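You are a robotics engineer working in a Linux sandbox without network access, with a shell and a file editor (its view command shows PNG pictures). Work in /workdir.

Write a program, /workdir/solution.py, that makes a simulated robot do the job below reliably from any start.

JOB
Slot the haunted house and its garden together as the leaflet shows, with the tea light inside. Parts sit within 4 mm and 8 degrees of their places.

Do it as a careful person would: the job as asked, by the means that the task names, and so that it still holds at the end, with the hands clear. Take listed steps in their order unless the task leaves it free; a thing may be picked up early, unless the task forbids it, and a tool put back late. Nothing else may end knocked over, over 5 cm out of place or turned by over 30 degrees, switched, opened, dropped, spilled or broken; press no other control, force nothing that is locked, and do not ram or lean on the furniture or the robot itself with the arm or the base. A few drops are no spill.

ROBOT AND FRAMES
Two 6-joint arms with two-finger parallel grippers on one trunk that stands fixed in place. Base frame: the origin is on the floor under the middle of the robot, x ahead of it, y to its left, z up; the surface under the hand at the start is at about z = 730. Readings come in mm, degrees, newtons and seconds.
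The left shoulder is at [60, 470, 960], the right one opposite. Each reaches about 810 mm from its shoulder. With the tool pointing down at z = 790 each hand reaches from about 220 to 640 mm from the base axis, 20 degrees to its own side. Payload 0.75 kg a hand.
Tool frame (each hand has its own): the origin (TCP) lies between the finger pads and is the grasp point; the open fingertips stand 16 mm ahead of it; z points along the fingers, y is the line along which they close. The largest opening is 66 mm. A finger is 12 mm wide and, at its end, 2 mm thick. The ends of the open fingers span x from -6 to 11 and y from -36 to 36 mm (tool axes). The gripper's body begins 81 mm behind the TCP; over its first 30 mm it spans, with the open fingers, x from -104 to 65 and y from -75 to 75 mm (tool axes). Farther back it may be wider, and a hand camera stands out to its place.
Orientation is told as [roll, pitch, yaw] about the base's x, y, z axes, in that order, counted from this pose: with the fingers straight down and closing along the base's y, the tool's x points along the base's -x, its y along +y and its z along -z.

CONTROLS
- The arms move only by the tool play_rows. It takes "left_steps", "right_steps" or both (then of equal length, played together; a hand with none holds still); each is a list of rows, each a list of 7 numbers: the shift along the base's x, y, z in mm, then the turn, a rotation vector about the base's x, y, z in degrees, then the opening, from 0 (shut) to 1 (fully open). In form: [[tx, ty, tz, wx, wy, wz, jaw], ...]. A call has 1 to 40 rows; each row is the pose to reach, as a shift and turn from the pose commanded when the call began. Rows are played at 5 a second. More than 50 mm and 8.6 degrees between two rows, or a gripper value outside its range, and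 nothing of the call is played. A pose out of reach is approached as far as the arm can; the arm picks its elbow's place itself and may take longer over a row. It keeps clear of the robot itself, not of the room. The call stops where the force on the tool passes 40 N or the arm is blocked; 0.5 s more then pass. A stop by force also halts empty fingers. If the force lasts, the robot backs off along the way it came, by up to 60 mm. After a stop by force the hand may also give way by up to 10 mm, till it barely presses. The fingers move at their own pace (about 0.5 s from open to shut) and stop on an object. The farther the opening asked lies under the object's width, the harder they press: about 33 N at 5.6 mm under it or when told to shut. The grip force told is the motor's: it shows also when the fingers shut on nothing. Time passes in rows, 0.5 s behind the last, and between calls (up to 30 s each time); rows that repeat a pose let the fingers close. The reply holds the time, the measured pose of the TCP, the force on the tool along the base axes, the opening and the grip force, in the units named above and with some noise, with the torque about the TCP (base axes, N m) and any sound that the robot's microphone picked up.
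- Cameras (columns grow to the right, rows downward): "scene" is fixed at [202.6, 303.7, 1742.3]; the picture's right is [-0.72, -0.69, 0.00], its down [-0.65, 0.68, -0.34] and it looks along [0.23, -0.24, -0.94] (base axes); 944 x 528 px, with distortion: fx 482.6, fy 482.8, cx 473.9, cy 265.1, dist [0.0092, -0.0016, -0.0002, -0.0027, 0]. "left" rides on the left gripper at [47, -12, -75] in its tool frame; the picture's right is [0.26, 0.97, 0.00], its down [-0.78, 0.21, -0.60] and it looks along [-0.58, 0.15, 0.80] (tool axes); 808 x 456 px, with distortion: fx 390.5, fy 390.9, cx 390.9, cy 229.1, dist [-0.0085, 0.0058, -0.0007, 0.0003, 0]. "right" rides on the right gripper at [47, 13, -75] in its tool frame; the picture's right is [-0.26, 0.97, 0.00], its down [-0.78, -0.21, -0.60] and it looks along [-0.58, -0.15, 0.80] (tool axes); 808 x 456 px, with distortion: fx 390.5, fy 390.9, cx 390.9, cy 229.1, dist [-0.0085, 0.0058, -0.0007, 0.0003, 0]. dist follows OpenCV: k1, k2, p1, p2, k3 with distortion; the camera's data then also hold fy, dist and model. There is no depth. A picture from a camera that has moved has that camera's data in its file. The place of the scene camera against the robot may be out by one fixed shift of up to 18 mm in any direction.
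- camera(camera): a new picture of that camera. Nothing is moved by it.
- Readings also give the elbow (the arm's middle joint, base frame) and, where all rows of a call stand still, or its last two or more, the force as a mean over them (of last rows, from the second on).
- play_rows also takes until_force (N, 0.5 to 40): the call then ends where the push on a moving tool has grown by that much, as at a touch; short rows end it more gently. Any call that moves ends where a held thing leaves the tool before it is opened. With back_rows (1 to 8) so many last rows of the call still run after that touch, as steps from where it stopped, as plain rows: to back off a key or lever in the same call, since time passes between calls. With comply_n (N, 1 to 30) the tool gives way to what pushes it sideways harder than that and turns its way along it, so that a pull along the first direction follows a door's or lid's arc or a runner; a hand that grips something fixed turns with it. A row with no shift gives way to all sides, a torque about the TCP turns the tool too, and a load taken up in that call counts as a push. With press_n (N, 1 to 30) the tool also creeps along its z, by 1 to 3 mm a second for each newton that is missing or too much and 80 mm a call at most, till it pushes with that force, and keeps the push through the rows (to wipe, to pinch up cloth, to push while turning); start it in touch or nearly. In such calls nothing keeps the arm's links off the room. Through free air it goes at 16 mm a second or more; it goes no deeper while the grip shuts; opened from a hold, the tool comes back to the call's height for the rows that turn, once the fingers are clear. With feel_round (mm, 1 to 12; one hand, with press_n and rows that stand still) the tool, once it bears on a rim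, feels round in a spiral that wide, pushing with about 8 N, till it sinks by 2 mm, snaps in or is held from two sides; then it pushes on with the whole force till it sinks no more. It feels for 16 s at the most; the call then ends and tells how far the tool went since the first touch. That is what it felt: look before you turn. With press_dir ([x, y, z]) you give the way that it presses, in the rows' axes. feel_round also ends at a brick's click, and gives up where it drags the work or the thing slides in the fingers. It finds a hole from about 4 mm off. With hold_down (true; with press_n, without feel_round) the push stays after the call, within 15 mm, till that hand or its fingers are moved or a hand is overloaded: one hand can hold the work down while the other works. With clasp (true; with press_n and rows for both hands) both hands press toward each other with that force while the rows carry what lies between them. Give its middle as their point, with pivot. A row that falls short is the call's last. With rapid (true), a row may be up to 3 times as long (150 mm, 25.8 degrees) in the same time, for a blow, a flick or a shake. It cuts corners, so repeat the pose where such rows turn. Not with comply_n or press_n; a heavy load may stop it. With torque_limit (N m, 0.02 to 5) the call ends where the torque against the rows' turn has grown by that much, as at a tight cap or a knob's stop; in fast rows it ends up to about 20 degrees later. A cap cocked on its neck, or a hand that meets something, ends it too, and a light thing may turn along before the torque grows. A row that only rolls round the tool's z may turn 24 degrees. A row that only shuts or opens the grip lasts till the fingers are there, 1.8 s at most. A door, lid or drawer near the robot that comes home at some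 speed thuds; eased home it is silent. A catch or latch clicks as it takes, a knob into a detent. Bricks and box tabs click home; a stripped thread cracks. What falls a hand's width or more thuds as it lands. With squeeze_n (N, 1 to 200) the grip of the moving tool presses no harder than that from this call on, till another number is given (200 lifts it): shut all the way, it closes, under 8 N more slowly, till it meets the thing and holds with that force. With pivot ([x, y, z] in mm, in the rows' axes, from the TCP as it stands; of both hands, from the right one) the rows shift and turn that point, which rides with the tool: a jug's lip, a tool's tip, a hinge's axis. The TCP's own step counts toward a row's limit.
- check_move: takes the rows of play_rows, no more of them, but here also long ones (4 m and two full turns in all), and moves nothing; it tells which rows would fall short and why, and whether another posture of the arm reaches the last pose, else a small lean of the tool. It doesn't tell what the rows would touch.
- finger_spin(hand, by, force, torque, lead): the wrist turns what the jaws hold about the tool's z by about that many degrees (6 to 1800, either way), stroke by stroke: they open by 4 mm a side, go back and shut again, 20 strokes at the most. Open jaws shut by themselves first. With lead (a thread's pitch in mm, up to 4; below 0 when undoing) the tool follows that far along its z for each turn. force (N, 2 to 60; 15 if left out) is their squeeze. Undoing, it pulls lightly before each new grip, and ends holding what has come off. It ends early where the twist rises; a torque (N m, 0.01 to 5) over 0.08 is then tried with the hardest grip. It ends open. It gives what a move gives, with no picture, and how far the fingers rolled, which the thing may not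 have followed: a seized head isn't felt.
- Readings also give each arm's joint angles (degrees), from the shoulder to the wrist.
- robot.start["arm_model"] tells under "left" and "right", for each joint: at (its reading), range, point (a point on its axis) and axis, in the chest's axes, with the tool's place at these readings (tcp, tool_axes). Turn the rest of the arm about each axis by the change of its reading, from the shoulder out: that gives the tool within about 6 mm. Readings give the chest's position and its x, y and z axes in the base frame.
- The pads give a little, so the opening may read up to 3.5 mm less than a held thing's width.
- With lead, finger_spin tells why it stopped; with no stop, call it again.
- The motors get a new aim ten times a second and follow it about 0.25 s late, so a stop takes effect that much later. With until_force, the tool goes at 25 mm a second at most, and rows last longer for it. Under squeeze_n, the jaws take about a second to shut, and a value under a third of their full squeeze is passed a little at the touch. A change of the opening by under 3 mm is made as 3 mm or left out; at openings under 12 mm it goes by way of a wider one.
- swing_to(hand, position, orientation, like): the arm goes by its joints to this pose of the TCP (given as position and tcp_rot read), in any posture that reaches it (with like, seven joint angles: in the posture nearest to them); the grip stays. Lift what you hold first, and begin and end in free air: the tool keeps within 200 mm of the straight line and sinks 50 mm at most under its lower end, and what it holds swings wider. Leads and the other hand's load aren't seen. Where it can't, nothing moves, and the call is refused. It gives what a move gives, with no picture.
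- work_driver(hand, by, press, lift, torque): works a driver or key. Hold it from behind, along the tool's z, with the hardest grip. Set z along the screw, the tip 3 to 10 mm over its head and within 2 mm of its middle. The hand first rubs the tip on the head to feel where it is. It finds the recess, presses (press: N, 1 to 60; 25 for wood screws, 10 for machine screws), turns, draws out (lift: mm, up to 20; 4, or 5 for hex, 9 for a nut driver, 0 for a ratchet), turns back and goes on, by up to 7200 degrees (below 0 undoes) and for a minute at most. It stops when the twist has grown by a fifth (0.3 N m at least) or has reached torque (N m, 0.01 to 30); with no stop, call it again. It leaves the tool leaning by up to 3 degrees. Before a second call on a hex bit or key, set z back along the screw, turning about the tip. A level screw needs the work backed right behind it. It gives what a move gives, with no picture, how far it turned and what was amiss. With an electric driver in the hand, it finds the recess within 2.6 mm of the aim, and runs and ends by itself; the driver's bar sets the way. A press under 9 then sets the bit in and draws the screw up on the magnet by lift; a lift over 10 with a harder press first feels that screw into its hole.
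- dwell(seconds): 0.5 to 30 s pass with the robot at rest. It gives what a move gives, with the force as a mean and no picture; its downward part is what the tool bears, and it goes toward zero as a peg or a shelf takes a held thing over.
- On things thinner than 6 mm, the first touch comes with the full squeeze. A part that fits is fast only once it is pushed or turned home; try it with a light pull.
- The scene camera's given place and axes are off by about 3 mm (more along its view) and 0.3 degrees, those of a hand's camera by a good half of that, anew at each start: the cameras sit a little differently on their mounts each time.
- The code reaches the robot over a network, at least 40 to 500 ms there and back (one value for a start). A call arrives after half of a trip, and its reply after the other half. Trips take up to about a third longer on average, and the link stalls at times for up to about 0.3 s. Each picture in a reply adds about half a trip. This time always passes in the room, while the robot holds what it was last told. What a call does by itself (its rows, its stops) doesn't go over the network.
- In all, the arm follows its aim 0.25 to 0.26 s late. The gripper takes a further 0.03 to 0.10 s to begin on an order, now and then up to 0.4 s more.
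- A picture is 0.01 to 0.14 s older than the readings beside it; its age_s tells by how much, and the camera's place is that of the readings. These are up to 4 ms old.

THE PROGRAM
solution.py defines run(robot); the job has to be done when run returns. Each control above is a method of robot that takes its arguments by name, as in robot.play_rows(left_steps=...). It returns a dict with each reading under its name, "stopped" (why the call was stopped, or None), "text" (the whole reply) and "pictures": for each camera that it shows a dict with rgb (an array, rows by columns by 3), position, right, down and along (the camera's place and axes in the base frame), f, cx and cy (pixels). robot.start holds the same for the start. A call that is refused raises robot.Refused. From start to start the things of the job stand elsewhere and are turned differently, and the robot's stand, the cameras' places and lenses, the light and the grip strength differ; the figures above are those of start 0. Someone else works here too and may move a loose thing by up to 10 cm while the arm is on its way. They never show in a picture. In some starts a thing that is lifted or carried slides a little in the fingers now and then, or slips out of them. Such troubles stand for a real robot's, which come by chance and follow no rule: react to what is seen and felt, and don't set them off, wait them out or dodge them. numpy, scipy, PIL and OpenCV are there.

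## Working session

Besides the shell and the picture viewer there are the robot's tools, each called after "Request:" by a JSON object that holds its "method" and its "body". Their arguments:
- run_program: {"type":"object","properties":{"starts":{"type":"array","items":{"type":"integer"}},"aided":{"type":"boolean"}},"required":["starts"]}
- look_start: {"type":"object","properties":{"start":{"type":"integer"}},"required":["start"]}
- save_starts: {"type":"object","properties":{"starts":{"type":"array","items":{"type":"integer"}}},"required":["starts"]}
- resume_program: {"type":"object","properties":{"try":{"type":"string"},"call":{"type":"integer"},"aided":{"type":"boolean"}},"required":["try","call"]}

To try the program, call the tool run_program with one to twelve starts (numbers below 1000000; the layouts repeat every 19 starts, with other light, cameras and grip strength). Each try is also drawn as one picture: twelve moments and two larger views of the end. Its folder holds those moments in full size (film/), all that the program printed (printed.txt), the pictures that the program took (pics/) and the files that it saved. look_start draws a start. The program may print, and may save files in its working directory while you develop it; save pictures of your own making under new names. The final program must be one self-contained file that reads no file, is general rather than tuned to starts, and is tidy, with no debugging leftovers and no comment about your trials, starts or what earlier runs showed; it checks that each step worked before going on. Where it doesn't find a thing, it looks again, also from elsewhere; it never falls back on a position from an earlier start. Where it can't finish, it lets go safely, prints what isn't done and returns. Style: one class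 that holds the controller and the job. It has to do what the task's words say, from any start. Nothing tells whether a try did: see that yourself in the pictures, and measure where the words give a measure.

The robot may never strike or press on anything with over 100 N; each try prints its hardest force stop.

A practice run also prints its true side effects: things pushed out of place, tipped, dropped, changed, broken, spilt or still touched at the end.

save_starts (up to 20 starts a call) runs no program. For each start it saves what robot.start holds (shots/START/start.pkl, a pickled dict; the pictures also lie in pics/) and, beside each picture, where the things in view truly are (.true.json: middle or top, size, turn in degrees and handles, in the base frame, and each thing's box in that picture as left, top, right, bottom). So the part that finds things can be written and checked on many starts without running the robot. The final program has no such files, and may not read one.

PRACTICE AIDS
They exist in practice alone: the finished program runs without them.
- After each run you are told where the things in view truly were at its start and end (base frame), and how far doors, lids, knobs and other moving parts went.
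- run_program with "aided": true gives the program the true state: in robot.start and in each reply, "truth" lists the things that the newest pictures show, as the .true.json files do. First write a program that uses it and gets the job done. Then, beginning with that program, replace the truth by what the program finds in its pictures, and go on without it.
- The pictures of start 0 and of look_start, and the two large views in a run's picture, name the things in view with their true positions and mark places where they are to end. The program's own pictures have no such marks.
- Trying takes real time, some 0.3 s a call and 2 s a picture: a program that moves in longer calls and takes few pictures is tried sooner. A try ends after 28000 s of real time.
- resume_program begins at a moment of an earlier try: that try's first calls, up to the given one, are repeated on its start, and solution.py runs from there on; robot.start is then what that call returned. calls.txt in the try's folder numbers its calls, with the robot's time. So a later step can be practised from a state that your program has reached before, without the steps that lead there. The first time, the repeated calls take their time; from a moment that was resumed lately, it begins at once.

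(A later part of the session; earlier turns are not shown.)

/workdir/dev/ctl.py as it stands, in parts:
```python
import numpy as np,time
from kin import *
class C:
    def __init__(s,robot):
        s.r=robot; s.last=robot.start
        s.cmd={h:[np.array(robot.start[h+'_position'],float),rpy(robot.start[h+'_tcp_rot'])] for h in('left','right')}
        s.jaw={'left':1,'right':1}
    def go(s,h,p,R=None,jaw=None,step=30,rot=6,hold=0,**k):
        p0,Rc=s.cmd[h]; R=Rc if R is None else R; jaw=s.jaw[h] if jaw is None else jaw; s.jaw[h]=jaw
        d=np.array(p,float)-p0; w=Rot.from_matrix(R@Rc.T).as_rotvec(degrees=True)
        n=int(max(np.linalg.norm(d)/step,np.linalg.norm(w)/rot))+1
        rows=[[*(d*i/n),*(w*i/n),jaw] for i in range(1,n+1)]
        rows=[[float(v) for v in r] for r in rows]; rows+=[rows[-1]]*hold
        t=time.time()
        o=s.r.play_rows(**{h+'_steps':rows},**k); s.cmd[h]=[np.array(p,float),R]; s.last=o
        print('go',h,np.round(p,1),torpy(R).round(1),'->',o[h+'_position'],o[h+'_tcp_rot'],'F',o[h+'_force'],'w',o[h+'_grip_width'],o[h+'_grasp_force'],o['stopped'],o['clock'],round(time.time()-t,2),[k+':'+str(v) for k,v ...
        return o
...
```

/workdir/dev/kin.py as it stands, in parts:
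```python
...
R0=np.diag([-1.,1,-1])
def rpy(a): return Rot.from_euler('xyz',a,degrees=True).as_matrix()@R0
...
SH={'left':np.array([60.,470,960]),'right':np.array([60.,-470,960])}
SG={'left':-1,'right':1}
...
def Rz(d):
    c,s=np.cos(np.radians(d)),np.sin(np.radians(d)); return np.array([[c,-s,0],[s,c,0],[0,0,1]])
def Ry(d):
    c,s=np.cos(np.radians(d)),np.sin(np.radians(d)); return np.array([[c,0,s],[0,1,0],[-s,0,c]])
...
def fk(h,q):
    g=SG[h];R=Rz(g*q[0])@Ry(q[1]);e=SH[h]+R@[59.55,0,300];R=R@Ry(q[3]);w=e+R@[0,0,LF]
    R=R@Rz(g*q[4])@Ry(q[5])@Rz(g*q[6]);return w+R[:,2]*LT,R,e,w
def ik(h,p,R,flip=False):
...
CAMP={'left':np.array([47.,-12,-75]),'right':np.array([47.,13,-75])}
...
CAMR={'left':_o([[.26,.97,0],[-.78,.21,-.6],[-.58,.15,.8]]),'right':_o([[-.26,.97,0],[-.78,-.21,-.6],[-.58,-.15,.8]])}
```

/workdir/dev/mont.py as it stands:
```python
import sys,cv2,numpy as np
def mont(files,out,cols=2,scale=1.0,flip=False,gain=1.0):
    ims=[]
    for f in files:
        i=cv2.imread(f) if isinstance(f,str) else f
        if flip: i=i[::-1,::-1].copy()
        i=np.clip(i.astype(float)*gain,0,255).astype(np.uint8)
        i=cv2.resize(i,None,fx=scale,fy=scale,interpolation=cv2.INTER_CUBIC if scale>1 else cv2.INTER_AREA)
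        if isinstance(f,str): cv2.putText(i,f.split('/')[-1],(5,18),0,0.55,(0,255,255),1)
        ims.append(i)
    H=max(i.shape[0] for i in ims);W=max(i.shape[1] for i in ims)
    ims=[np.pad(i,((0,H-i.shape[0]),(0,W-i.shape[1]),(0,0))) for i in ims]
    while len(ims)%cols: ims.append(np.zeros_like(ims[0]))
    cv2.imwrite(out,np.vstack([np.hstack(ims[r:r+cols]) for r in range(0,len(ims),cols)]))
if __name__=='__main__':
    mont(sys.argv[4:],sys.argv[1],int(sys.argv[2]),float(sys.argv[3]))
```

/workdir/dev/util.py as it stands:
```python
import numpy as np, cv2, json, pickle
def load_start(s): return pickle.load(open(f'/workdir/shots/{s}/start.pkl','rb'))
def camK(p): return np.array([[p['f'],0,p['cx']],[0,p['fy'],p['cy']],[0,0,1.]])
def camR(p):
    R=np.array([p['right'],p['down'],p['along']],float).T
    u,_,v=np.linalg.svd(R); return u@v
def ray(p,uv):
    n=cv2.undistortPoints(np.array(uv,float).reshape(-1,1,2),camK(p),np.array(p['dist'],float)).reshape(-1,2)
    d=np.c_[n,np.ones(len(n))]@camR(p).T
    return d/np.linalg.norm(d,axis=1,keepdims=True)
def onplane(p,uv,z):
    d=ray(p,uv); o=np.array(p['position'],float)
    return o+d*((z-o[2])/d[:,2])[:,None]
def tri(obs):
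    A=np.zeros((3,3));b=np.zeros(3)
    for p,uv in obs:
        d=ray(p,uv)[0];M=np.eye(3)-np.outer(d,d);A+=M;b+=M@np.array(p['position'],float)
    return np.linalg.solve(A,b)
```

View /workdir/pics/leafL.png

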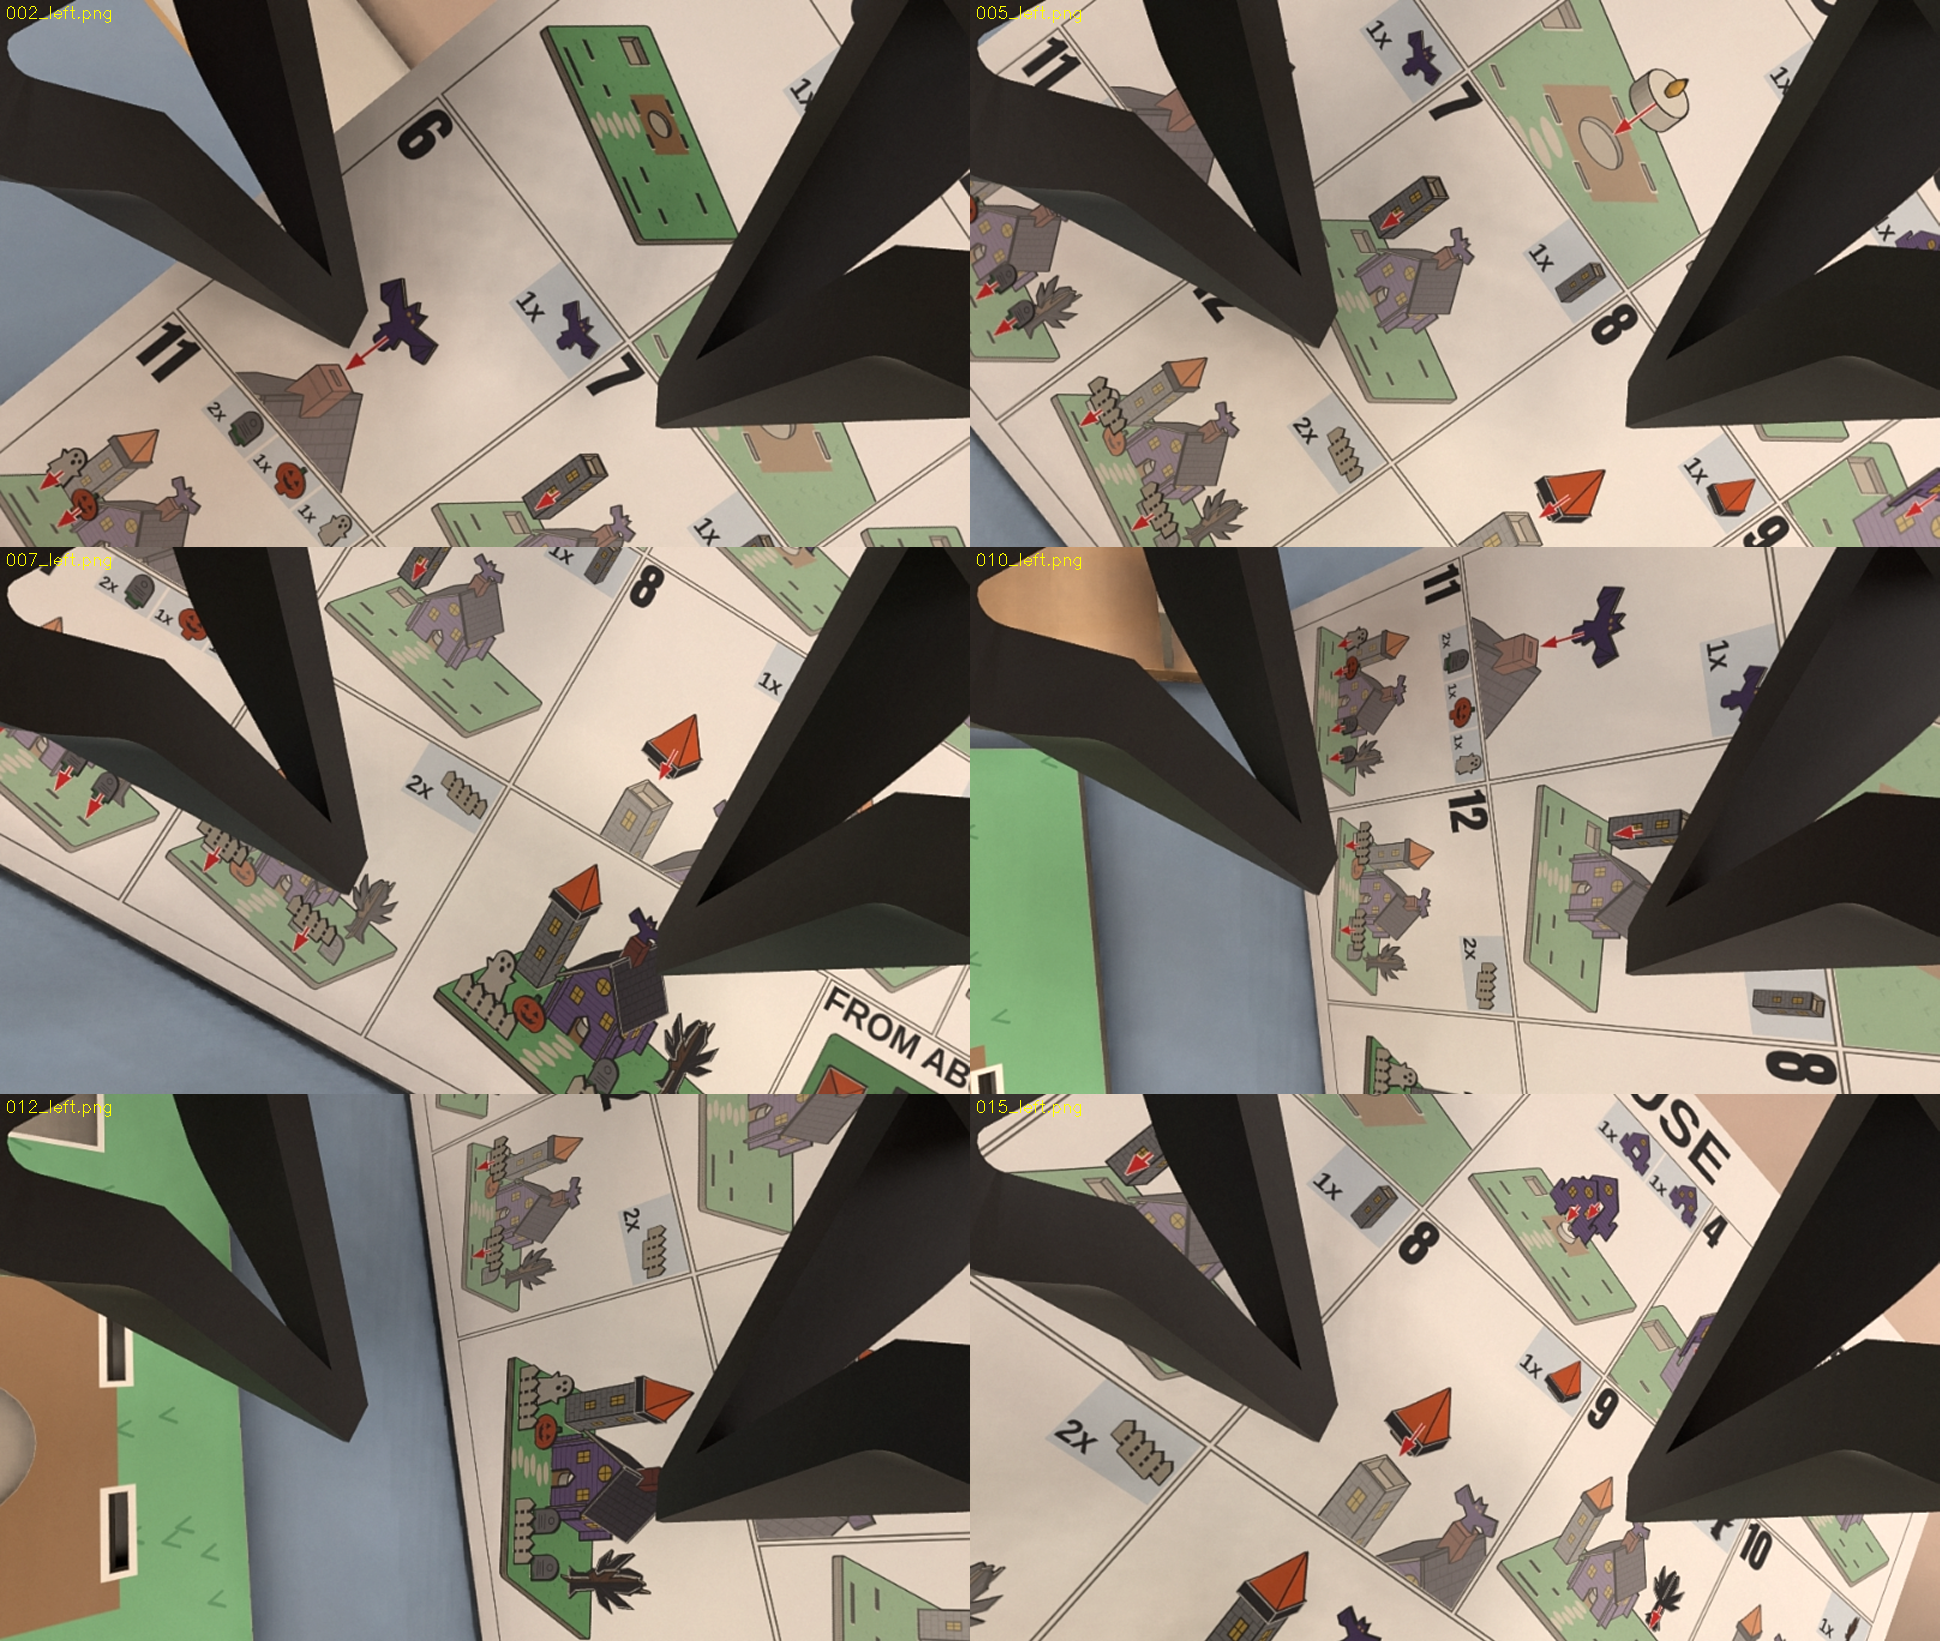

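View /workdir/pics/leafR.png

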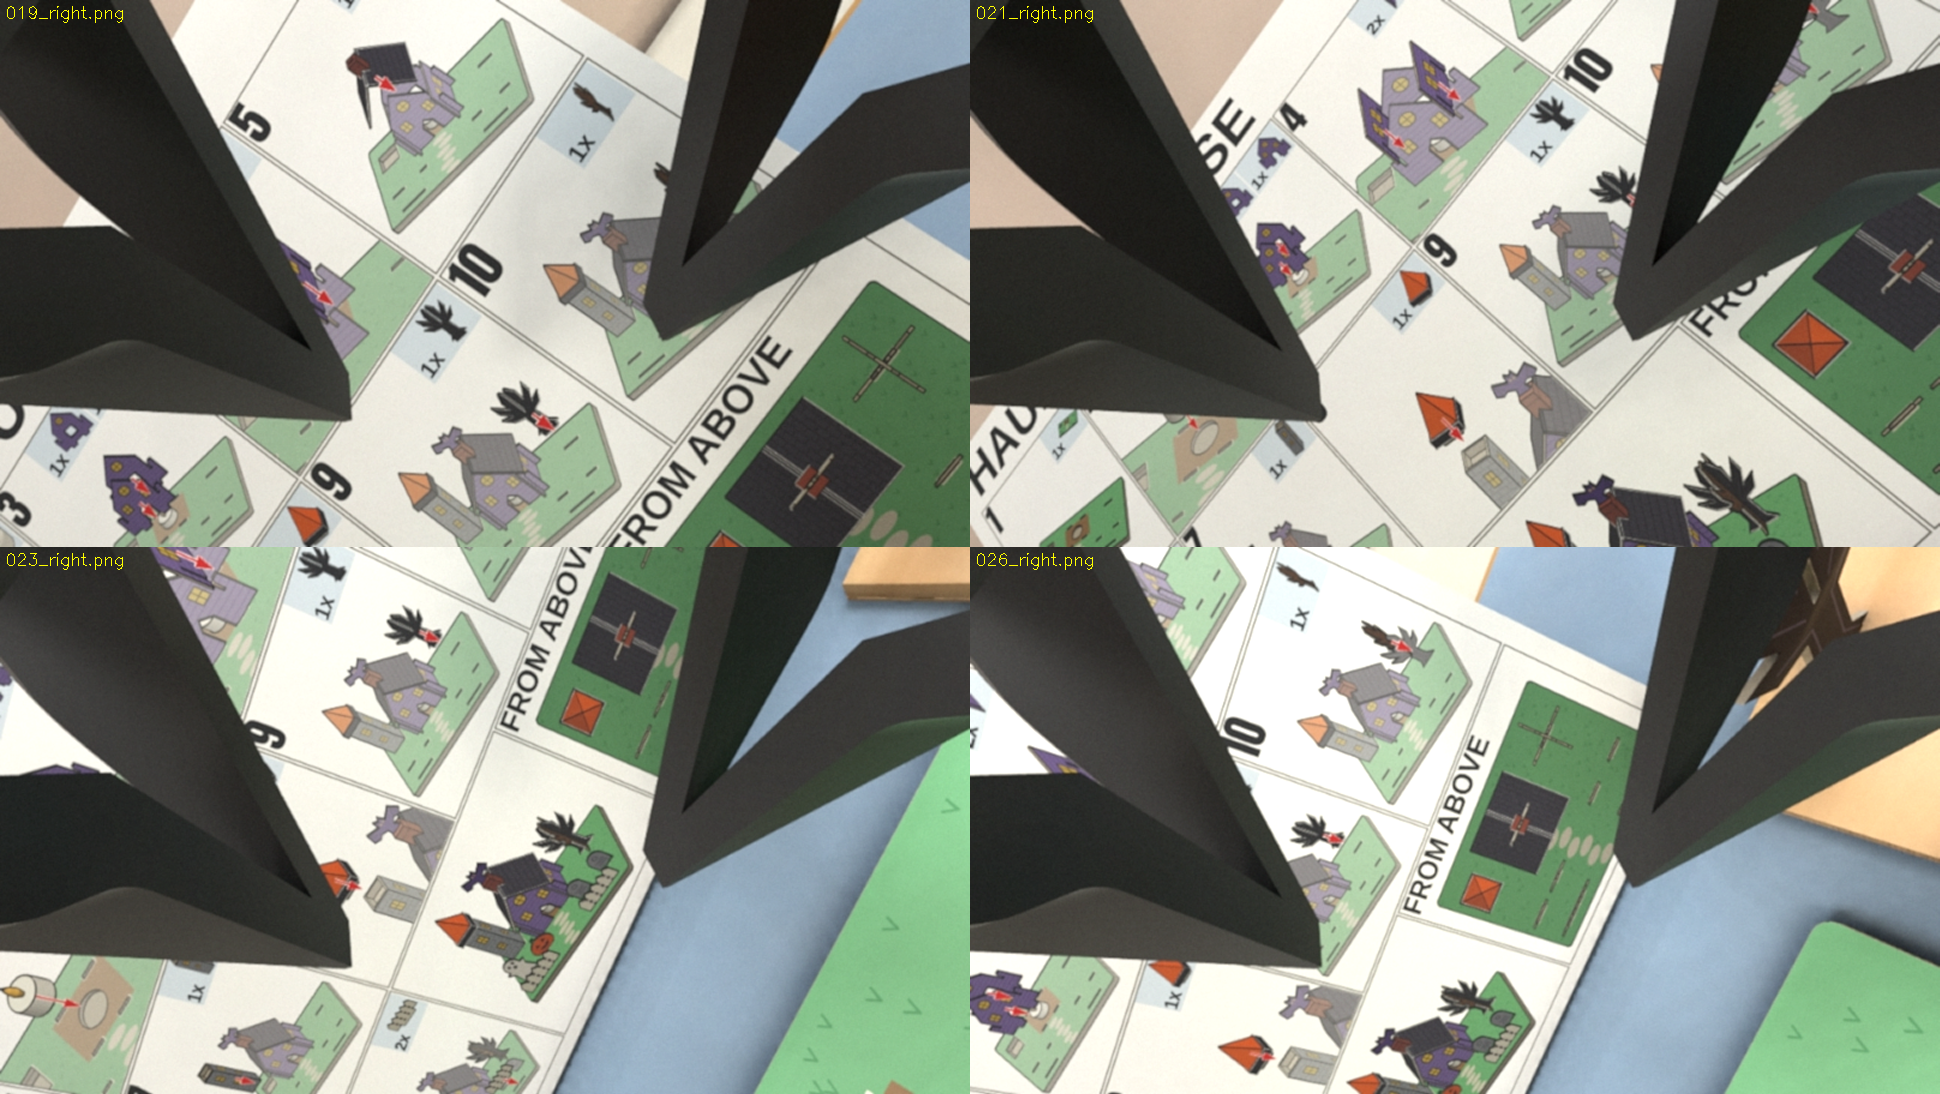

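```bash
cd /workdir
python3 - <<'E'
import re
s=open('/workdir/dev/ctl.py').read()
s=s.replace("        print('go',h","        s.log(h,o)\n        if s.verbose: print('go',h")
s=s.replace("        s.jaw={'left':1,'right':1}\n","""        s.jaw={'left':1,'right':1}; s.verbose=True; s.recs=[]; s.pics=[]
    def log(s,h,o):
        s.recs.append(dict(h=h,cp=s.cmd[h][0].copy(),cR=s.cmd[h][1].copy(),o={k:v for k,v in o.items() if k not in('pictures',)}))
    def pic(s,h,tag=''):
        p=s.r.camera(camera=h)['pictures'][h]; s.pics.append(dict(h=h,tag=tag,p=p,o={k:v for k,v in s.last.items() if k not in('pictures',)},n=len(s.recs))); return p
    def save(s):
        import pickle; pickle.dump(dict(recs=s.recs,pics=s.pics,start=s.r.start),open('log.pkl','wb'))
    def goq(s,h,q,**k):
        p,R,_,_=fk(h,q); return s.go(h,p,R,**k)
    def joints_to(s,h,p,R,jaw=None):
        q0=ik(h,*s.cmd[h]);q1=ik(h,p,R);assert q1 is not None and abs(q1[6])<175,(p,q1)
        p0,Rc=s.cmd[h];jaw=s.jaw[h] if jaw is None else jaw;s.jaw[h]=jaw
        n=int(max(np.abs(q1-q0)[[0,1,3]].max()/2.5,np.abs(q1-q0)[4:].sum()/7))+1
        Q=[q0+(q1-q0)*i/n for i in range(1,n+1)]+[q1]
        for k in range(0,len(Q),40):
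            p0,Rc=s.cmd[h];rows=[]
            for q in Q[k:k+40]:
                a,b,_,_=fk(h,q);rows.append([float(v) for v in(*(a-p0),*Rot.from_matrix(b@Rc.T).as_rotvec(degrees=True),jaw)])
            o=s.r.play_rows(**{h+'_steps':rows});s.cmd[h]=[a,b];s.last=o
        s.log(h,o);print('jt',h,q1.round(1),o[h+'_joint angles'],o['stopped'],[k+':'+str(v) for k,v in o.items() if 'reach' in k]);return o
""")
s+='''
def look_pose(h,target,dist,lean,roll,px=(390,260)):
    """tool leaning outward by lean, rolled about its z, so that target shows at px"""
    d=np.array(target)-SH[h];az=np.degrees(np.arctan2(d[1],d[0]))
    R=Rz(az)@Ry(-lean)@R0@Rz(roll)
    v=np.array([(px[0]-390.9)/390.5,(px[1]-229.1)/390.9,1]);v/=np.linalg.norm(v)
    return np.array(target)-R@CAMR[h]@v*dist-R@CAMP[h],R
'''
open('/workdir/dev/ctl.py','w').write(s)
E
cat > solution.py <<'E'
import sys; sys.path.insert(0,'/workdir/dev')
from ctl import *
def run(robot):
  c=C(robot)
  try:
    c.go('right',[350,-400,1000],rpy([0,0,0]))
    for h in('left','right'):
        g=SG[h]
        for tgt,dist,lean,roll in (((485,45,751),330,30,160),((485,45,751),260,40,165),((485,45,751),230,40,120),((485,45,751),280,20,80),((485,45,751),300,0,40),((485,45,751),280,-10,0),((485,45,751),300,10,-50),((485,45,751),280,30,-100),((485,45,751),280,40,-160)):
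            p,R=look_pose(h,tgt,dist,lean,g*roll)
            q=ik(h,p,R)
            if q is None or q[3]<20 or q[5]>124 or p[2]<830: print('skip',p,q); continue
            c.joints_to(h,p,R); c.pic(h,'base')
        p,R=look_pose(h,(485,45,751),260,40,-g*120)
        c.joints_to(h,p,R); c.pic(h,'base')
        c.go(h,p,R,jaw=0,hold=3); c.pic(h,'shut')
        c.go(h,p,R,jaw=0.25,hold=3); c.pic(h,'quarter')
        if h=='left':
            c.verbose=False
            q0=ik(h,p,R);st=np.array([.25,-.35,0,-.35,.4,.4,.4])
            for k in list(range(1,11))+list(range(9,-6,-1))+list(range(-4,4)):
                c.goq(h,q0+st*k)
            c.verbose=True
        c.joints_to(h,np.array([350,-g*400,1000.]),rpy([0,0,0]),jaw=1)
        tg=[(600,280,790),(600,407,790),(520,340,760)] if h=='left' else [(600,-190,790),(600,-305,790),(520,-240,760)]
        for t in tg:
            for lean,dist in((15,190),(-10,260)):
                p,R=look_pose(h,t,dist,lean,0,px=(390,230))
                R2=Rz(-np.degrees(np.arctan2(t[1]-SH[h][1],t[0]-60))*0+15*g*1)
                q=ik(h,p,R)
                if q is None or q[3]<20 or q[5]>124 or p[2]<835: print('skip',p,q); continue
                c.joints_to(h,p,R); c.pic(h,'rack')
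                c.go(h,p+[-30,0,40])
        c.joints_to(h,np.array([350,-g*400,1000.]),rpy([0,0,0]),jaw=1)
  finally: c.save()
E
```

```text
(no output)
```

Request:
{"method": "run_program", "body": {"starts": [3]}}

```text
start 3: the program crashed; ended at 32 s after 17 calls; force stops 0; side effects: none; picture: runs/006_start3/film.png
truly, at the start (base frame, mm): garden base middle [485.0, 45.0, 745.0], turned -90.0 degrees; door wall middle [615.0, 280.0, 804.0], turned -90.0 degrees; window wall middle [615.0, 407.0, 804.0], turned -90.0 degrees; side wall middle [550.0, 280.0, 772.0], turned -90.0 degrees; side wall middle [550.0, 407.0, 772.0], turned -90.0 degrees; black tree middle [615.0, -190.0, 797.0], turned -90.0 degrees; brown tree middle [616.0, -305.0, 792.0], turned -90.0 degrees; card ghost middle [550.0, -190.0, 775.0], turned -90.0 degrees; card pumpkin middle [490.0, -315.0, 767.0], turned -90.0 degrees; gravestone middle [490.0, -170.0, 768.0], turned -90.0 degrees; gravestone middle [490.0, -240.0, 768.0], turned -90.0 degrees; fence middle [490.0, 280.0, 763.0], turned -90.0 degrees; fence middle [490.0, 407.0, 763.0], turned -90.0 degrees; card bat middle [550.0, -290.0, 763.0], turned -90.0 degrees; tea light middle [316.0, 29.0, 756.0], turned -157.0 degrees; roof middle [354.0, 316.0, 781.0], turned 103.0 degrees
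truly, at the end (base frame, mm): garden base middle [485.0, 45.0, 745.0], turned -90.0 degrees; door wall middle [615.0, 280.0, 804.0], turned -90.0 degrees; window wall middle [615.0, 407.0, 804.0], turned -90.0 degrees; side wall middle [550.0, 280.0, 772.0], turned -90.0 degrees; side wall middle [550.0, 407.0, 772.0], turned -90.0 degrees; black tree middle [615.0, -190.0, 797.0], turned -90.0 degrees; brown tree middle [616.0, -305.0, 792.0], turned -90.0 degrees; card ghost middle [550.0, -190.0, 775.0], turned -90.0 degrees; card pumpkin middle [490.0, -315.0, 767.0], turned -90.0 degrees; gravestone middle [490.0, -170.0, 768.0], turned -90.0 degrees; gravestone middle [490.0, -240.0, 768.0], turned -90.0 degrees; fence middle [490.0, 280.0, 763.0], turned -90.0 degrees; fence middle [490.0, 407.0, 763.0], turned -90.0 degrees; card bat middle [550.0, -290.0, 763.0], turned -90.0 degrees; tea light middle [316.0, 29.0, 756.0], turned -157.0 degrees; roof middle [354.0, 316.0, 781.0], turned 103.0 degrees
go right [ 350 -400 1000] [0. 0. 0.] -> [350.2, -399.1, 1000.2] [0.4, 0.5, 0.0] F [3.3, 0.8, 1.6] w 66.1 0.0 None 2.4 1.71 []
jt left [ 46.6  48.3   0.   33.4  -0.9  68.3 161.7] [46.8, 50.8, 0.0, 28.8, -2.1, 72.4, 162.2] None []
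jt left [ 4.510e+01  3.190e+01  0.000e+00  7.910e+01 -1.000e-01  2.900e+01
  1.652e+02] [45.6, 34.2, 0.0, 77.3, -2.0, 31.8, 166.6] None []
jt left [ 54.   33.    0.   87.8 -16.7  20.3 142.6] [54.2, 34.0, 0.0, 87.4, -19.2, 21.8, 145.3] None []
jt left [60.3 37.4  0.  70.5 -6.5 52.9 98.3] [60.3, 36.9, 0.0, 71.6, -7.4, 52.9, 99.0] None []
jt left [58.3 38.7  0.  61.9 -0.  79.4 53.3] [58.5, 38.0, 0.0, 63.6, -0.1, 78.3, 53.6] None []
jt left [48.7 39.   0.  60.8  0.6 90.1  3.7] [48.6, 38.5, 0.0, 61.9, 1.1, 89.6, 3.5] None []
jt left [ 33.4  21.4   0.   96.9   2.5  51.9 -63. ] [33.1, 22.8, 0.0, 96.1, 3.8, 53.8, -63.9] None []
jt left [  27.3   27.7    0.    94.9   17.9   29.7 -131.1] [27.5, 27.7, 0.0, 94.3, 16.8, 32.3, -130.0] None []
Traceback (most recent call last):
  File "solution.py", line 13, in run
    c.joints_to(h,p,R); c.pic(h,'base')
    ~~~~~~~~~~~^^^^^^^
  File "/workdir/dev/ctl.py", line 17, in joints_to
    q0=ik(h,*s.cmd[h]);q1=ik(h,p,R);assert q1 is not None and abs(q1[6])<175,(p,q1)
                                           ^^^^^^^^^^^^^^^^^^^^^^^^^^^^^^^^^
AssertionError: (array([538.72662955, 100.73293451, 926.7717589 ]), array([  35.67172721,   29.43098194,    0.        ,   82.53064524,
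         12.41628069,   28.98465876, -178.07293569]))
```

```bash
cd /workdir; sed -i 's/q\[5\]>124 or p\[2\]<830/q[5]>124 or abs(q[6])>174 or p[2]<830/' solution.py; sed -i 's/^import numpy as np,time/import numpy as np,time\nnp.set_printoptions(suppress=True,precision=2,linewidth=200)/' dev/ctl.py; cat > dev/short.sh <<'E'
grep -v '^truly' "$@"
E
```

```text
(no output)
```

Request:
{"method": "run_program", "body": {"starts": [3]}}

```text
start 3: the program ran to its end; ended at 168 s after 109 calls; force stops 0; side effects: none; picture: runs/007_start3/film.png
truly, at the start (base frame, mm): garden base middle [485.0, 45.0, 745.0], turned -90.0 degrees; door wall middle [615.0, 280.0, 804.0], turned -90.0 degrees; window wall middle [615.0, 407.0, 804.0], turned -90.0 degrees; side wall middle [550.0, 280.0, 772.0], turned -90.0 degrees; side wall middle [550.0, 407.0, 772.0], turned -90.0 degrees; black tree middle [615.0, -190.0, 797.0], turned -90.0 degrees; brown tree middle [616.0, -305.0, 792.0], turned -90.0 degrees; card ghost middle [550.0, -190.0, 775.0], turned -90.0 degrees; card pumpkin middle [490.0, -315.0, 767.0], turned -90.0 degrees; gravestone middle [490.0, -170.0, 768.0], turned -90.0 degrees; gravestone middle [490.0, -240.0, 768.0], turned -90.0 degrees; fence middle [490.0, 280.0, 763.0], turned -90.0 degrees; fence middle [490.0, 407.0, 763.0], turned -90.0 degrees; card bat middle [550.0, -290.0, 763.0], turned -90.0 degrees; tea light middle [316.0, 29.0, 756.0], turned -157.0 degrees; roof middle [354.0, 316.0, 781.0], turned 103.0 degrees
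truly, at the end (base frame, mm): garden base middle [485.0, 45.0, 745.0], turned -90.0 degrees; door wall middle [615.0, 280.0, 804.0], turned -90.0 degrees; window wall middle [615.0, 407.0, 804.0], turned -90.0 degrees; side wall middle [550.0, 280.0, 772.0], turned -90.0 degrees; side wall middle [550.0, 407.0, 772.0], turned -90.0 degrees; black tree middle [615.0, -190.0, 797.0], turned -90.0 degrees; brown tree middle [616.0, -305.0, 792.0], turned -90.0 degrees; card ghost middle [550.0, -190.0, 775.0], turned -90.0 degrees; card pumpkin middle [490.0, -315.0, 767.0], turned -90.0 degrees; gravestone middle [490.0, -170.0, 768.0], turned -90.0 degrees; gravestone middle [490.0, -240.0, 768.0], turned -90.0 degrees; fence middle [490.0, 280.0, 763.0], turned -90.0 degrees; fence middle [490.0, 407.0, 763.0], turned -90.0 degrees; card bat middle [550.0, -290.0, 763.0], turned -90.0 degrees; tea light middle [316.0, 29.0, 756.0], turned -157.0 degrees; roof middle [354.0, 316.0, 781.0], turned 103.0 degrees
1.2, -1.7, 43.6, 166.2] None []
jt right [ 58.3  45.3   0.   64.8  -9.9  30.5 134.6] [58.5, 47.3, 0.0, 64.4, -11.7, 31.5, 136.4] None []
jt right [64.  55.   0.  37.4 -4.9 68.1 94.6] [63.9, 54.3, 0.0, 39.9, -5.8, 66.7, 95.1] None []
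skip [336.45  56.31 901.6 ] None
skip [390.92 -14.48 907.3 ] None
jt right [ 40.5  33.    0.   77.4   2.   59.8 -60.9] [40.2, 35.1, 0.0, 76.0, 3.0, 61.9, -61.4] None []
jt right [  35.    38.7    0.    75.1   12.6   37.8 -123.4] [35.2, 39.2, 0.0, 73.8, 11.9, 40.6, -122.8] None []
jt right [  42.3   43.2    0.    58.     8.3   39.4 -172.7] [42.5, 43.9, 0.0, 56.5, 6.3, 42.2, -170.4] None []
jt right [  36.8   38.9    0.    78.7   21.3   24.7 -150.1] [36.9, 40.7, 0.0, 77.6, 19.6, 27.5, -148.6] None []
go right [542.6 -71.1 864. ] [-36.   18.7 164.3] -> [537.4, -73.8, 846.0] [-32.9, 16.8, 165.7] F [3.8, 2.4, -1.7] w 0.0 20.4 None 128.9 1.6 []
go right [542.6 -71.1 864. ] [-36.   18.7 164.3] -> [537.9, -74.3, 846.3] [-32.9, 16.8, 165.4] F [3.3, 2.4, -0.6] w 16.0 0.2 None 130.6 1.08 []
jt right [ 13.6 -10.2   0.  112.9   0.   77.3  13.6] [13.0, -10.2, 0.0, 112.7, 0.9, 77.4, 12.6] None []
jt right [29.4 32.4  0.  85.5 -0.7 47.1  2.4] [29.0, 31.7, 0.0, 86.7, 0.7, 47.2, 1.0] None []
go right [ 490.6 -212.6  888.1] [ -0.  -15.   27.4] -> [489.3, -212.9, 879.0] [0.9, -14.2, 27.5] F [4.2, 2.4, -0.8] w 66.1 0.1 None 143.7 0.9 []
jt right [ 30.2  49.1   0.   36.3   0.5 104.6   2.9] [30.2, 48.4, 0.0, 37.8, 1.1, 103.8, 2.8] None []
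go right [ 487.4 -202.1  979. ] [-0.  10.  27.4] -> [490.1, -202.2, 966.3] [0.6, 10.9, 27.6] F [7.4, 4.0, 0.4] w 66.1 0.1 None 150.0 0.98 []
jt right [19.2 25.2  0.  98.1 -0.8 41.7  2.7] [19.0, 26.1, 0.0, 98.2, 0.4, 42.2, 1.5] None []
go right [ 487.9 -312.9  888.1] [  0. -15.  17.] -> [488.8, -313.5, 883.2] [0.8, -14.2, 16.8] F [4.3, 1.5, -0.4] w 66.1 0.1 None 156.3 1.03 []
jt right [20.  35.6  0.  60.8  0.5 93.6  3. ] [19.8, 35.2, 0.0, 61.6, 1.3, 93.5, 2.7] None []
go right [ 486.5 -302.   979. ] [ 0. 10. 17.] -> [488.7, -301.9, 968.8] [0.6, 10.9, 17.1] F [4.6, 2.1, -0.2] w 66.1 0.0 None 161.5 0.83 []
skip [ 440.32 -261.46  818.1 ] [ 29.03  21.34   0.   112.21  -1.22  31.47   3.42]
jt right [29.9 26.4  0.  82.3  0.6 81.2  3.2] [29.4, 27.4, 0.0, 82.3, 1.3, 81.9, 2.7] None []
go right [ 407.2 -250.9  949. ] [ 0.  10.  26.6] -> [409.1, -250.9, 943.8] [0.7, 10.9, 26.6] F [4.1, 2.2, 0.0] w 66.1 0.1 None 164.8 1.07 []
jt right [ 13.6 -10.2   0.  112.9   0.   77.3  13.6] [13.4, -9.7, 0.0, 112.3, 0.8, 77.8, 13.0] None []
```

```bash
cd /workdir; python3 - <<'E'
import sys,pickle; sys.path.insert(0,'dev')
from ctl import *; from mont import *
L=pickle.load(open('runs/007_start3/log.pkl','rb'))
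print([(i,p['h'][0],p['tag']) for i,p in enumerate(L['pics'])])
for r in L['recs'][12:47]:
    h=r['h'];qc=ik(h,r['cp'],r['cR']);qm=ik(h,r['o'][h+'_position'],rpy(r['o'][h+'_tcp_rot']))
    k=[0,1,3,4,5,6]
    print(qc[k],np.array(r['o'][h+'_joint angles'])[k],(np.array(r['o'][h+'_joint angles'])-qc)[k],np.array(r['o'][h+'_position'])-r['cp'],r['o'][h+'_force'])
mont([L['pics'][i]['p']['rgb'][...,::-1] for i in (0,1,3,5,9,10)],'pics/m.png',2,1.0)
E
```

```text
[(0, 'l', 'base'), (1, 'l', 'base'), (2, 'l', 'base'), (3, 'l', 'base'), (4, 'l', 'base'), (5, 'l', 'base'), (6, 'l', 'base'), (7, 'l', 'base'), (8, 'l', 'base'), (9, 'l', 'shut'), (10, 'l', 'quarter'), (11, 'l', 'rack'), (12, 'l', 'rack'), (13, 'l', 'rack'), (14, 'l', 'rack'), (15, 'l', 'rack'), (16, 'r', 'base'), (17, 'r', 'base'), (18, 'r', 'base'), (19, 'r', 'base'), (20, 'r', 'base'), (21, 'r', 'base'), (22, 'r', 'base'), (23, 'r', 'shut'), (24, 'r', 'quarter'), (25, 'r', 'rack'), (26, 'r', 'rack'), (27, 'r', 'rack'), (28, 'r', 'rack'), (29, 'r', 'rack')]
[  29.49   28.06   97.7    35.49   18.08 -165.59] [  29.2   28.4   96.9   31.3   20.5 -161.8] [-0.29  0.34 -0.8  -4.19  2.42  3.79] [-2.14  3.59 -3.93] [-1.4, 0.1, -0.3]
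[  29.74   27.71   97.35   35.89   18.48 -165.19] [  29.5   28.4   96.7   31.8   21.1 -161.5] [-0.24  0.69 -0.65 -4.09  2.62  3.69] [-3.9   4.36 -8.51] [-0.9, 1.0, -0.6]
[  29.99   27.36   97.     36.29   18.88 -164.79] [  29.7   28.3   96.4   32.2   21.4 -161.3] [-0.29  0.94 -0.6  -4.09  2.52  3.49] [ -3.99   4.62 -11.93] [-0.2, -0.5, -0.9]
[  30.24   27.01   96.65   36.69   19.28 -164.39] [  30.1   28.3   96.2   32.4   21.6 -160.1] [-0.14  1.29 -0.45 -4.29  2.32  4.29] [ -4.7    4.86 -15.78] [-0.7, -0.3, -2.6]
[  30.49   26.66   96.3    37.09   19.68 -163.99] [  30.4   28.1   96.1   32.6   21.7 -159.7] [-0.09  1.44 -0.2  -4.49  2.02  4.29] [ -5.84   5.19 -18.27] [-0.2, -1.2, -1.6]
[  30.74   26.31   95.95   37.49   20.08 -163.59] [  30.5   27.9   95.2   33.    22.6 -159.4] [-0.24  1.59 -0.75 -4.49  2.52  4.19] [ -4.1   5.1 -17.8] [0.6, -0.9, -3.6]
[  30.99   25.96   95.6    37.89   20.48 -163.19] [  30.7   27.6   94.9   33.6   23.2 -158.9] [-0.29  1.64 -0.7  -4.29  2.72  4.29] [ -4.68   4.99 -18.16] [1.0, 0.3, -3.2]
[  31.24   25.61   95.25   38.29   20.88 -162.79] [  31.1   27.3   94.7   34.4   23.2 -159. ] [-0.14  1.69 -0.55 -3.89  2.32  3.79] [ -4.99   4.16 -19.36] [0.9, -0.7, -2.7]
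[  31.49   25.26   94.9    38.69   21.28 -162.39] [  31.2   27.    94.2   34.7   23.9 -158.5] [-0.29  1.74 -0.7  -3.99  2.62  3.89] [ -3.82   4.81 -18.79] [0.9, -0.6, -2.6]
[  31.74   24.91   94.55   39.09   21.68 -161.99] [  31.6   26.4   93.9   34.8   24.2 -157.6] [-0.14  1.49 -0.65 -4.29  2.52  4.39] [ -3.88   4.03 -17.46] [2.3, -1.8, -2.6]
[  31.49   25.26   94.9    38.69   21.28 -162.39] [  31.6   26.4   93.9   35.1   23.7 -158.4] [ 0.11  1.14 -1.   -3.59  2.42  3.99] [ -3.72   0.11 -10.79] [4.0, -2.7, -1.4]
[  31.24   25.61   95.25   38.29   20.88 -162.79] [  31.4   26.4   94.1   34.7   23.6 -159.3] [ 0.16  0.79 -1.15 -3.59  2.72  3.49] [-3.79 -0.64 -6.16] [2.7, -1.4, 0.5]
[  30.99   25.96   95.6    37.89   20.48 -163.19] [  31.2   26.4   94.3   33.7   23.2 -159. ] [ 0.21  0.44 -1.3  -4.19  2.72  4.19] [-3.28 -1.11 -2.36] [1.8, -0.7, 0.0]
[  30.74   26.31   95.95   37.49   20.08 -163.59] [  30.9   26.4   94.7   33.8   22.8 -159.6] [ 0.16  0.09 -1.25 -3.69  2.72  3.99] [-2.9 -1.7  1.5] [2.3, -0.9, 0.8]
[  30.49   26.66   96.3    37.09   19.68 -163.99] [  30.8   26.4   95.    33.3   22.4 -160. ] [ 0.31 -0.26 -1.3  -3.79  2.72  3.99] [-3.44 -2.71  4.53] [0.9, -1.1, 1.2]
[  30.24   27.01   96.65   36.69   19.28 -164.39] [  30.5   26.7   95.3   31.9   22.  -159.7] [ 0.26 -0.31 -1.35 -4.79  2.72  4.69] [-2.7  -1.84  5.12] [0.9, 0.5, 1.3]
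[  29.99   27.36   97.     36.29   18.88 -164.79] [  30.3   27.1   95.6   31.5   21.7 -159.7] [ 0.31 -0.26 -1.4  -4.79  2.82  5.09] [-2.39 -1.88  4.57] [0.5, -0.5, 2.2]
[  29.74   27.71   97.35   35.89   18.48 -165.19] [  29.8   27.6   96.    31.7   21.4 -161.1] [ 0.06 -0.11 -1.35 -4.19  2.92  4.09] [-1.9  -1.04  3.49] [-1.5, 0.2, 1.1]
[  29.49   28.06   97.7    35.49   18.08 -165.59] [  29.7   27.8   96.4   30.8   20.6 -160.7] [ 0.21 -0.26 -1.3  -4.69  2.52  4.89] [-1.54 -1.71  4.47] [0.0, -0.4, 1.2]
[  29.24   28.41   98.05   35.09   17.68 -165.99] [  29.4   28.2   96.6   30.6   20.6 -161.4] [ 0.16 -0.21 -1.45 -4.49  2.92  4.59] [-1.6  -2.19  5.01] [-0.3, -0.6, 2.2]
[  28.99   28.76   98.4    34.69   17.28 -166.39] [  29.    28.6   96.9   30.3   20.4 -161.9] [ 0.01 -0.16 -1.5  -4.39  3.12  4.49] [-1.29 -1.19  3.91] [1.3, -0.5, 0.3]
[  28.74   29.11   98.75   34.29   16.88 -166.79] [  29.    28.9   97.4   28.9   19.6 -161.5] [ 0.26 -0.21 -1.35 -5.39  2.72  5.29] [-2.11 -1.69  3.28] [0.1, 0.5, 0.5]
[  28.49   29.46   99.1    33.89   16.48 -167.19] [  28.7   29.    98.1   29.5   19.  -162.7] [ 0.21 -0.46 -1.   -4.39  2.52  4.49] [-2.55 -1.21  4.41] [0.6, 0.5, 1.6]
[  28.24   29.81   99.45   33.49   16.08 -167.59] [  28.4   29.5   98.3   29.3   18.9 -163.3] [ 0.16 -0.31 -1.15 -4.19  2.82  4.29] [-2.22 -1.43  4.39] [1.6, -0.5, 0.7]
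[  27.99   30.16   99.8    33.09   15.68 -167.99] [  28.3   29.7   98.9   28.1   18.3 -163.2] [ 0.31 -0.46 -0.9  -4.99  2.62  4.79] [-3.22 -2.05  4.44] [1.0, 0.0, 1.7]
[  28.24   29.81   99.45   33.49   16.08 -167.59] [  28.3   29.7   98.9   28.8   18.4 -163.1] [ 0.06 -0.11 -0.55 -4.69  2.32  4.49] [-3.72  1.57 -1.11] [-1.1, 1.0, -0.1]
[  28.49   29.46   99.1    33.89   16.48 -167.19] [  28.3   29.7   98.8   29.8   18.9 -163.6] [-0.19  0.24 -0.3  -4.09  2.42  3.59] [-5.05  4.29 -6.29] [-2.7, 1.3, -0.3]
[  28.74   29.11   98.75   34.29   16.88 -166.79] [  28.6   29.7   98.3   29.7   19.3 -162.2] [-0.14  0.59 -0.45 -4.59  2.42  4.59] [-5.11  4.51 -9.42] [-1.7, 0.5, -1.5]
[  28.99   28.76   98.4    34.69   17.28 -166.39] [  28.9   29.7   98.1   30.    19.5 -162. ] [-0.09  0.94 -0.3  -4.69  2.22  4.39] [ -6.09   4.81 -12.89] [0.1, -0.2, -0.7]
[  29.24   28.41   98.05   35.09   17.68 -165.99] [  29.2   29.7   97.5   29.8   20.1 -161. ] [-0.04  1.29 -0.55 -5.29  2.42  4.99] [ -5.8    4.61 -15.29] [-0.5, 0.9, -2.3]
[  29.49   28.06   97.7    35.49   18.08 -165.59] [  29.4   29.6   97.1   30.5   20.4 -160.9] [-0.09  1.54 -0.6  -4.99  2.32  4.69] [ -5.14   4.69 -17.13] [0.5, 1.5, -2.9]
[  29.74   27.71   97.35   35.89   18.48 -165.19] [  29.4   29.2   96.8   31.5   21.1 -161.1] [-0.34  1.49 -0.55 -4.39  2.62  4.09] [ -5.6    5.76 -17.51] [0.5, -1.0, -2.0]
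[  29.99   27.36   97.     36.29   18.88 -164.79] [  29.9   28.9   96.3   31.7   21.5 -160.4] [-0.09  1.54 -0.7  -4.59  2.62  4.39] [ -5.99   3.92 -17.53] [-0.2, -0.7, -2.0]
[ 13.57 -10.16 112.87   0.    77.29  13.57] [ 13.4  -9.9 112.2   0.5  77.8  13. ] [-0.17  0.26 -0.67  0.5   0.51 -0.57] [ 1.4 -1.1  2.1] [3.7, -0.7, 0.9]
[21.55 26.44 96.04 -0.83 42.54  2.7 ] [21.2 26.  96.9  0.1 42.7  2. ] [-0.35 -0.44  0.86  0.93  0.16 -0.7 ] [-4.21  2.34 -0.34] [-2.7, 0.4, 0.7]
```

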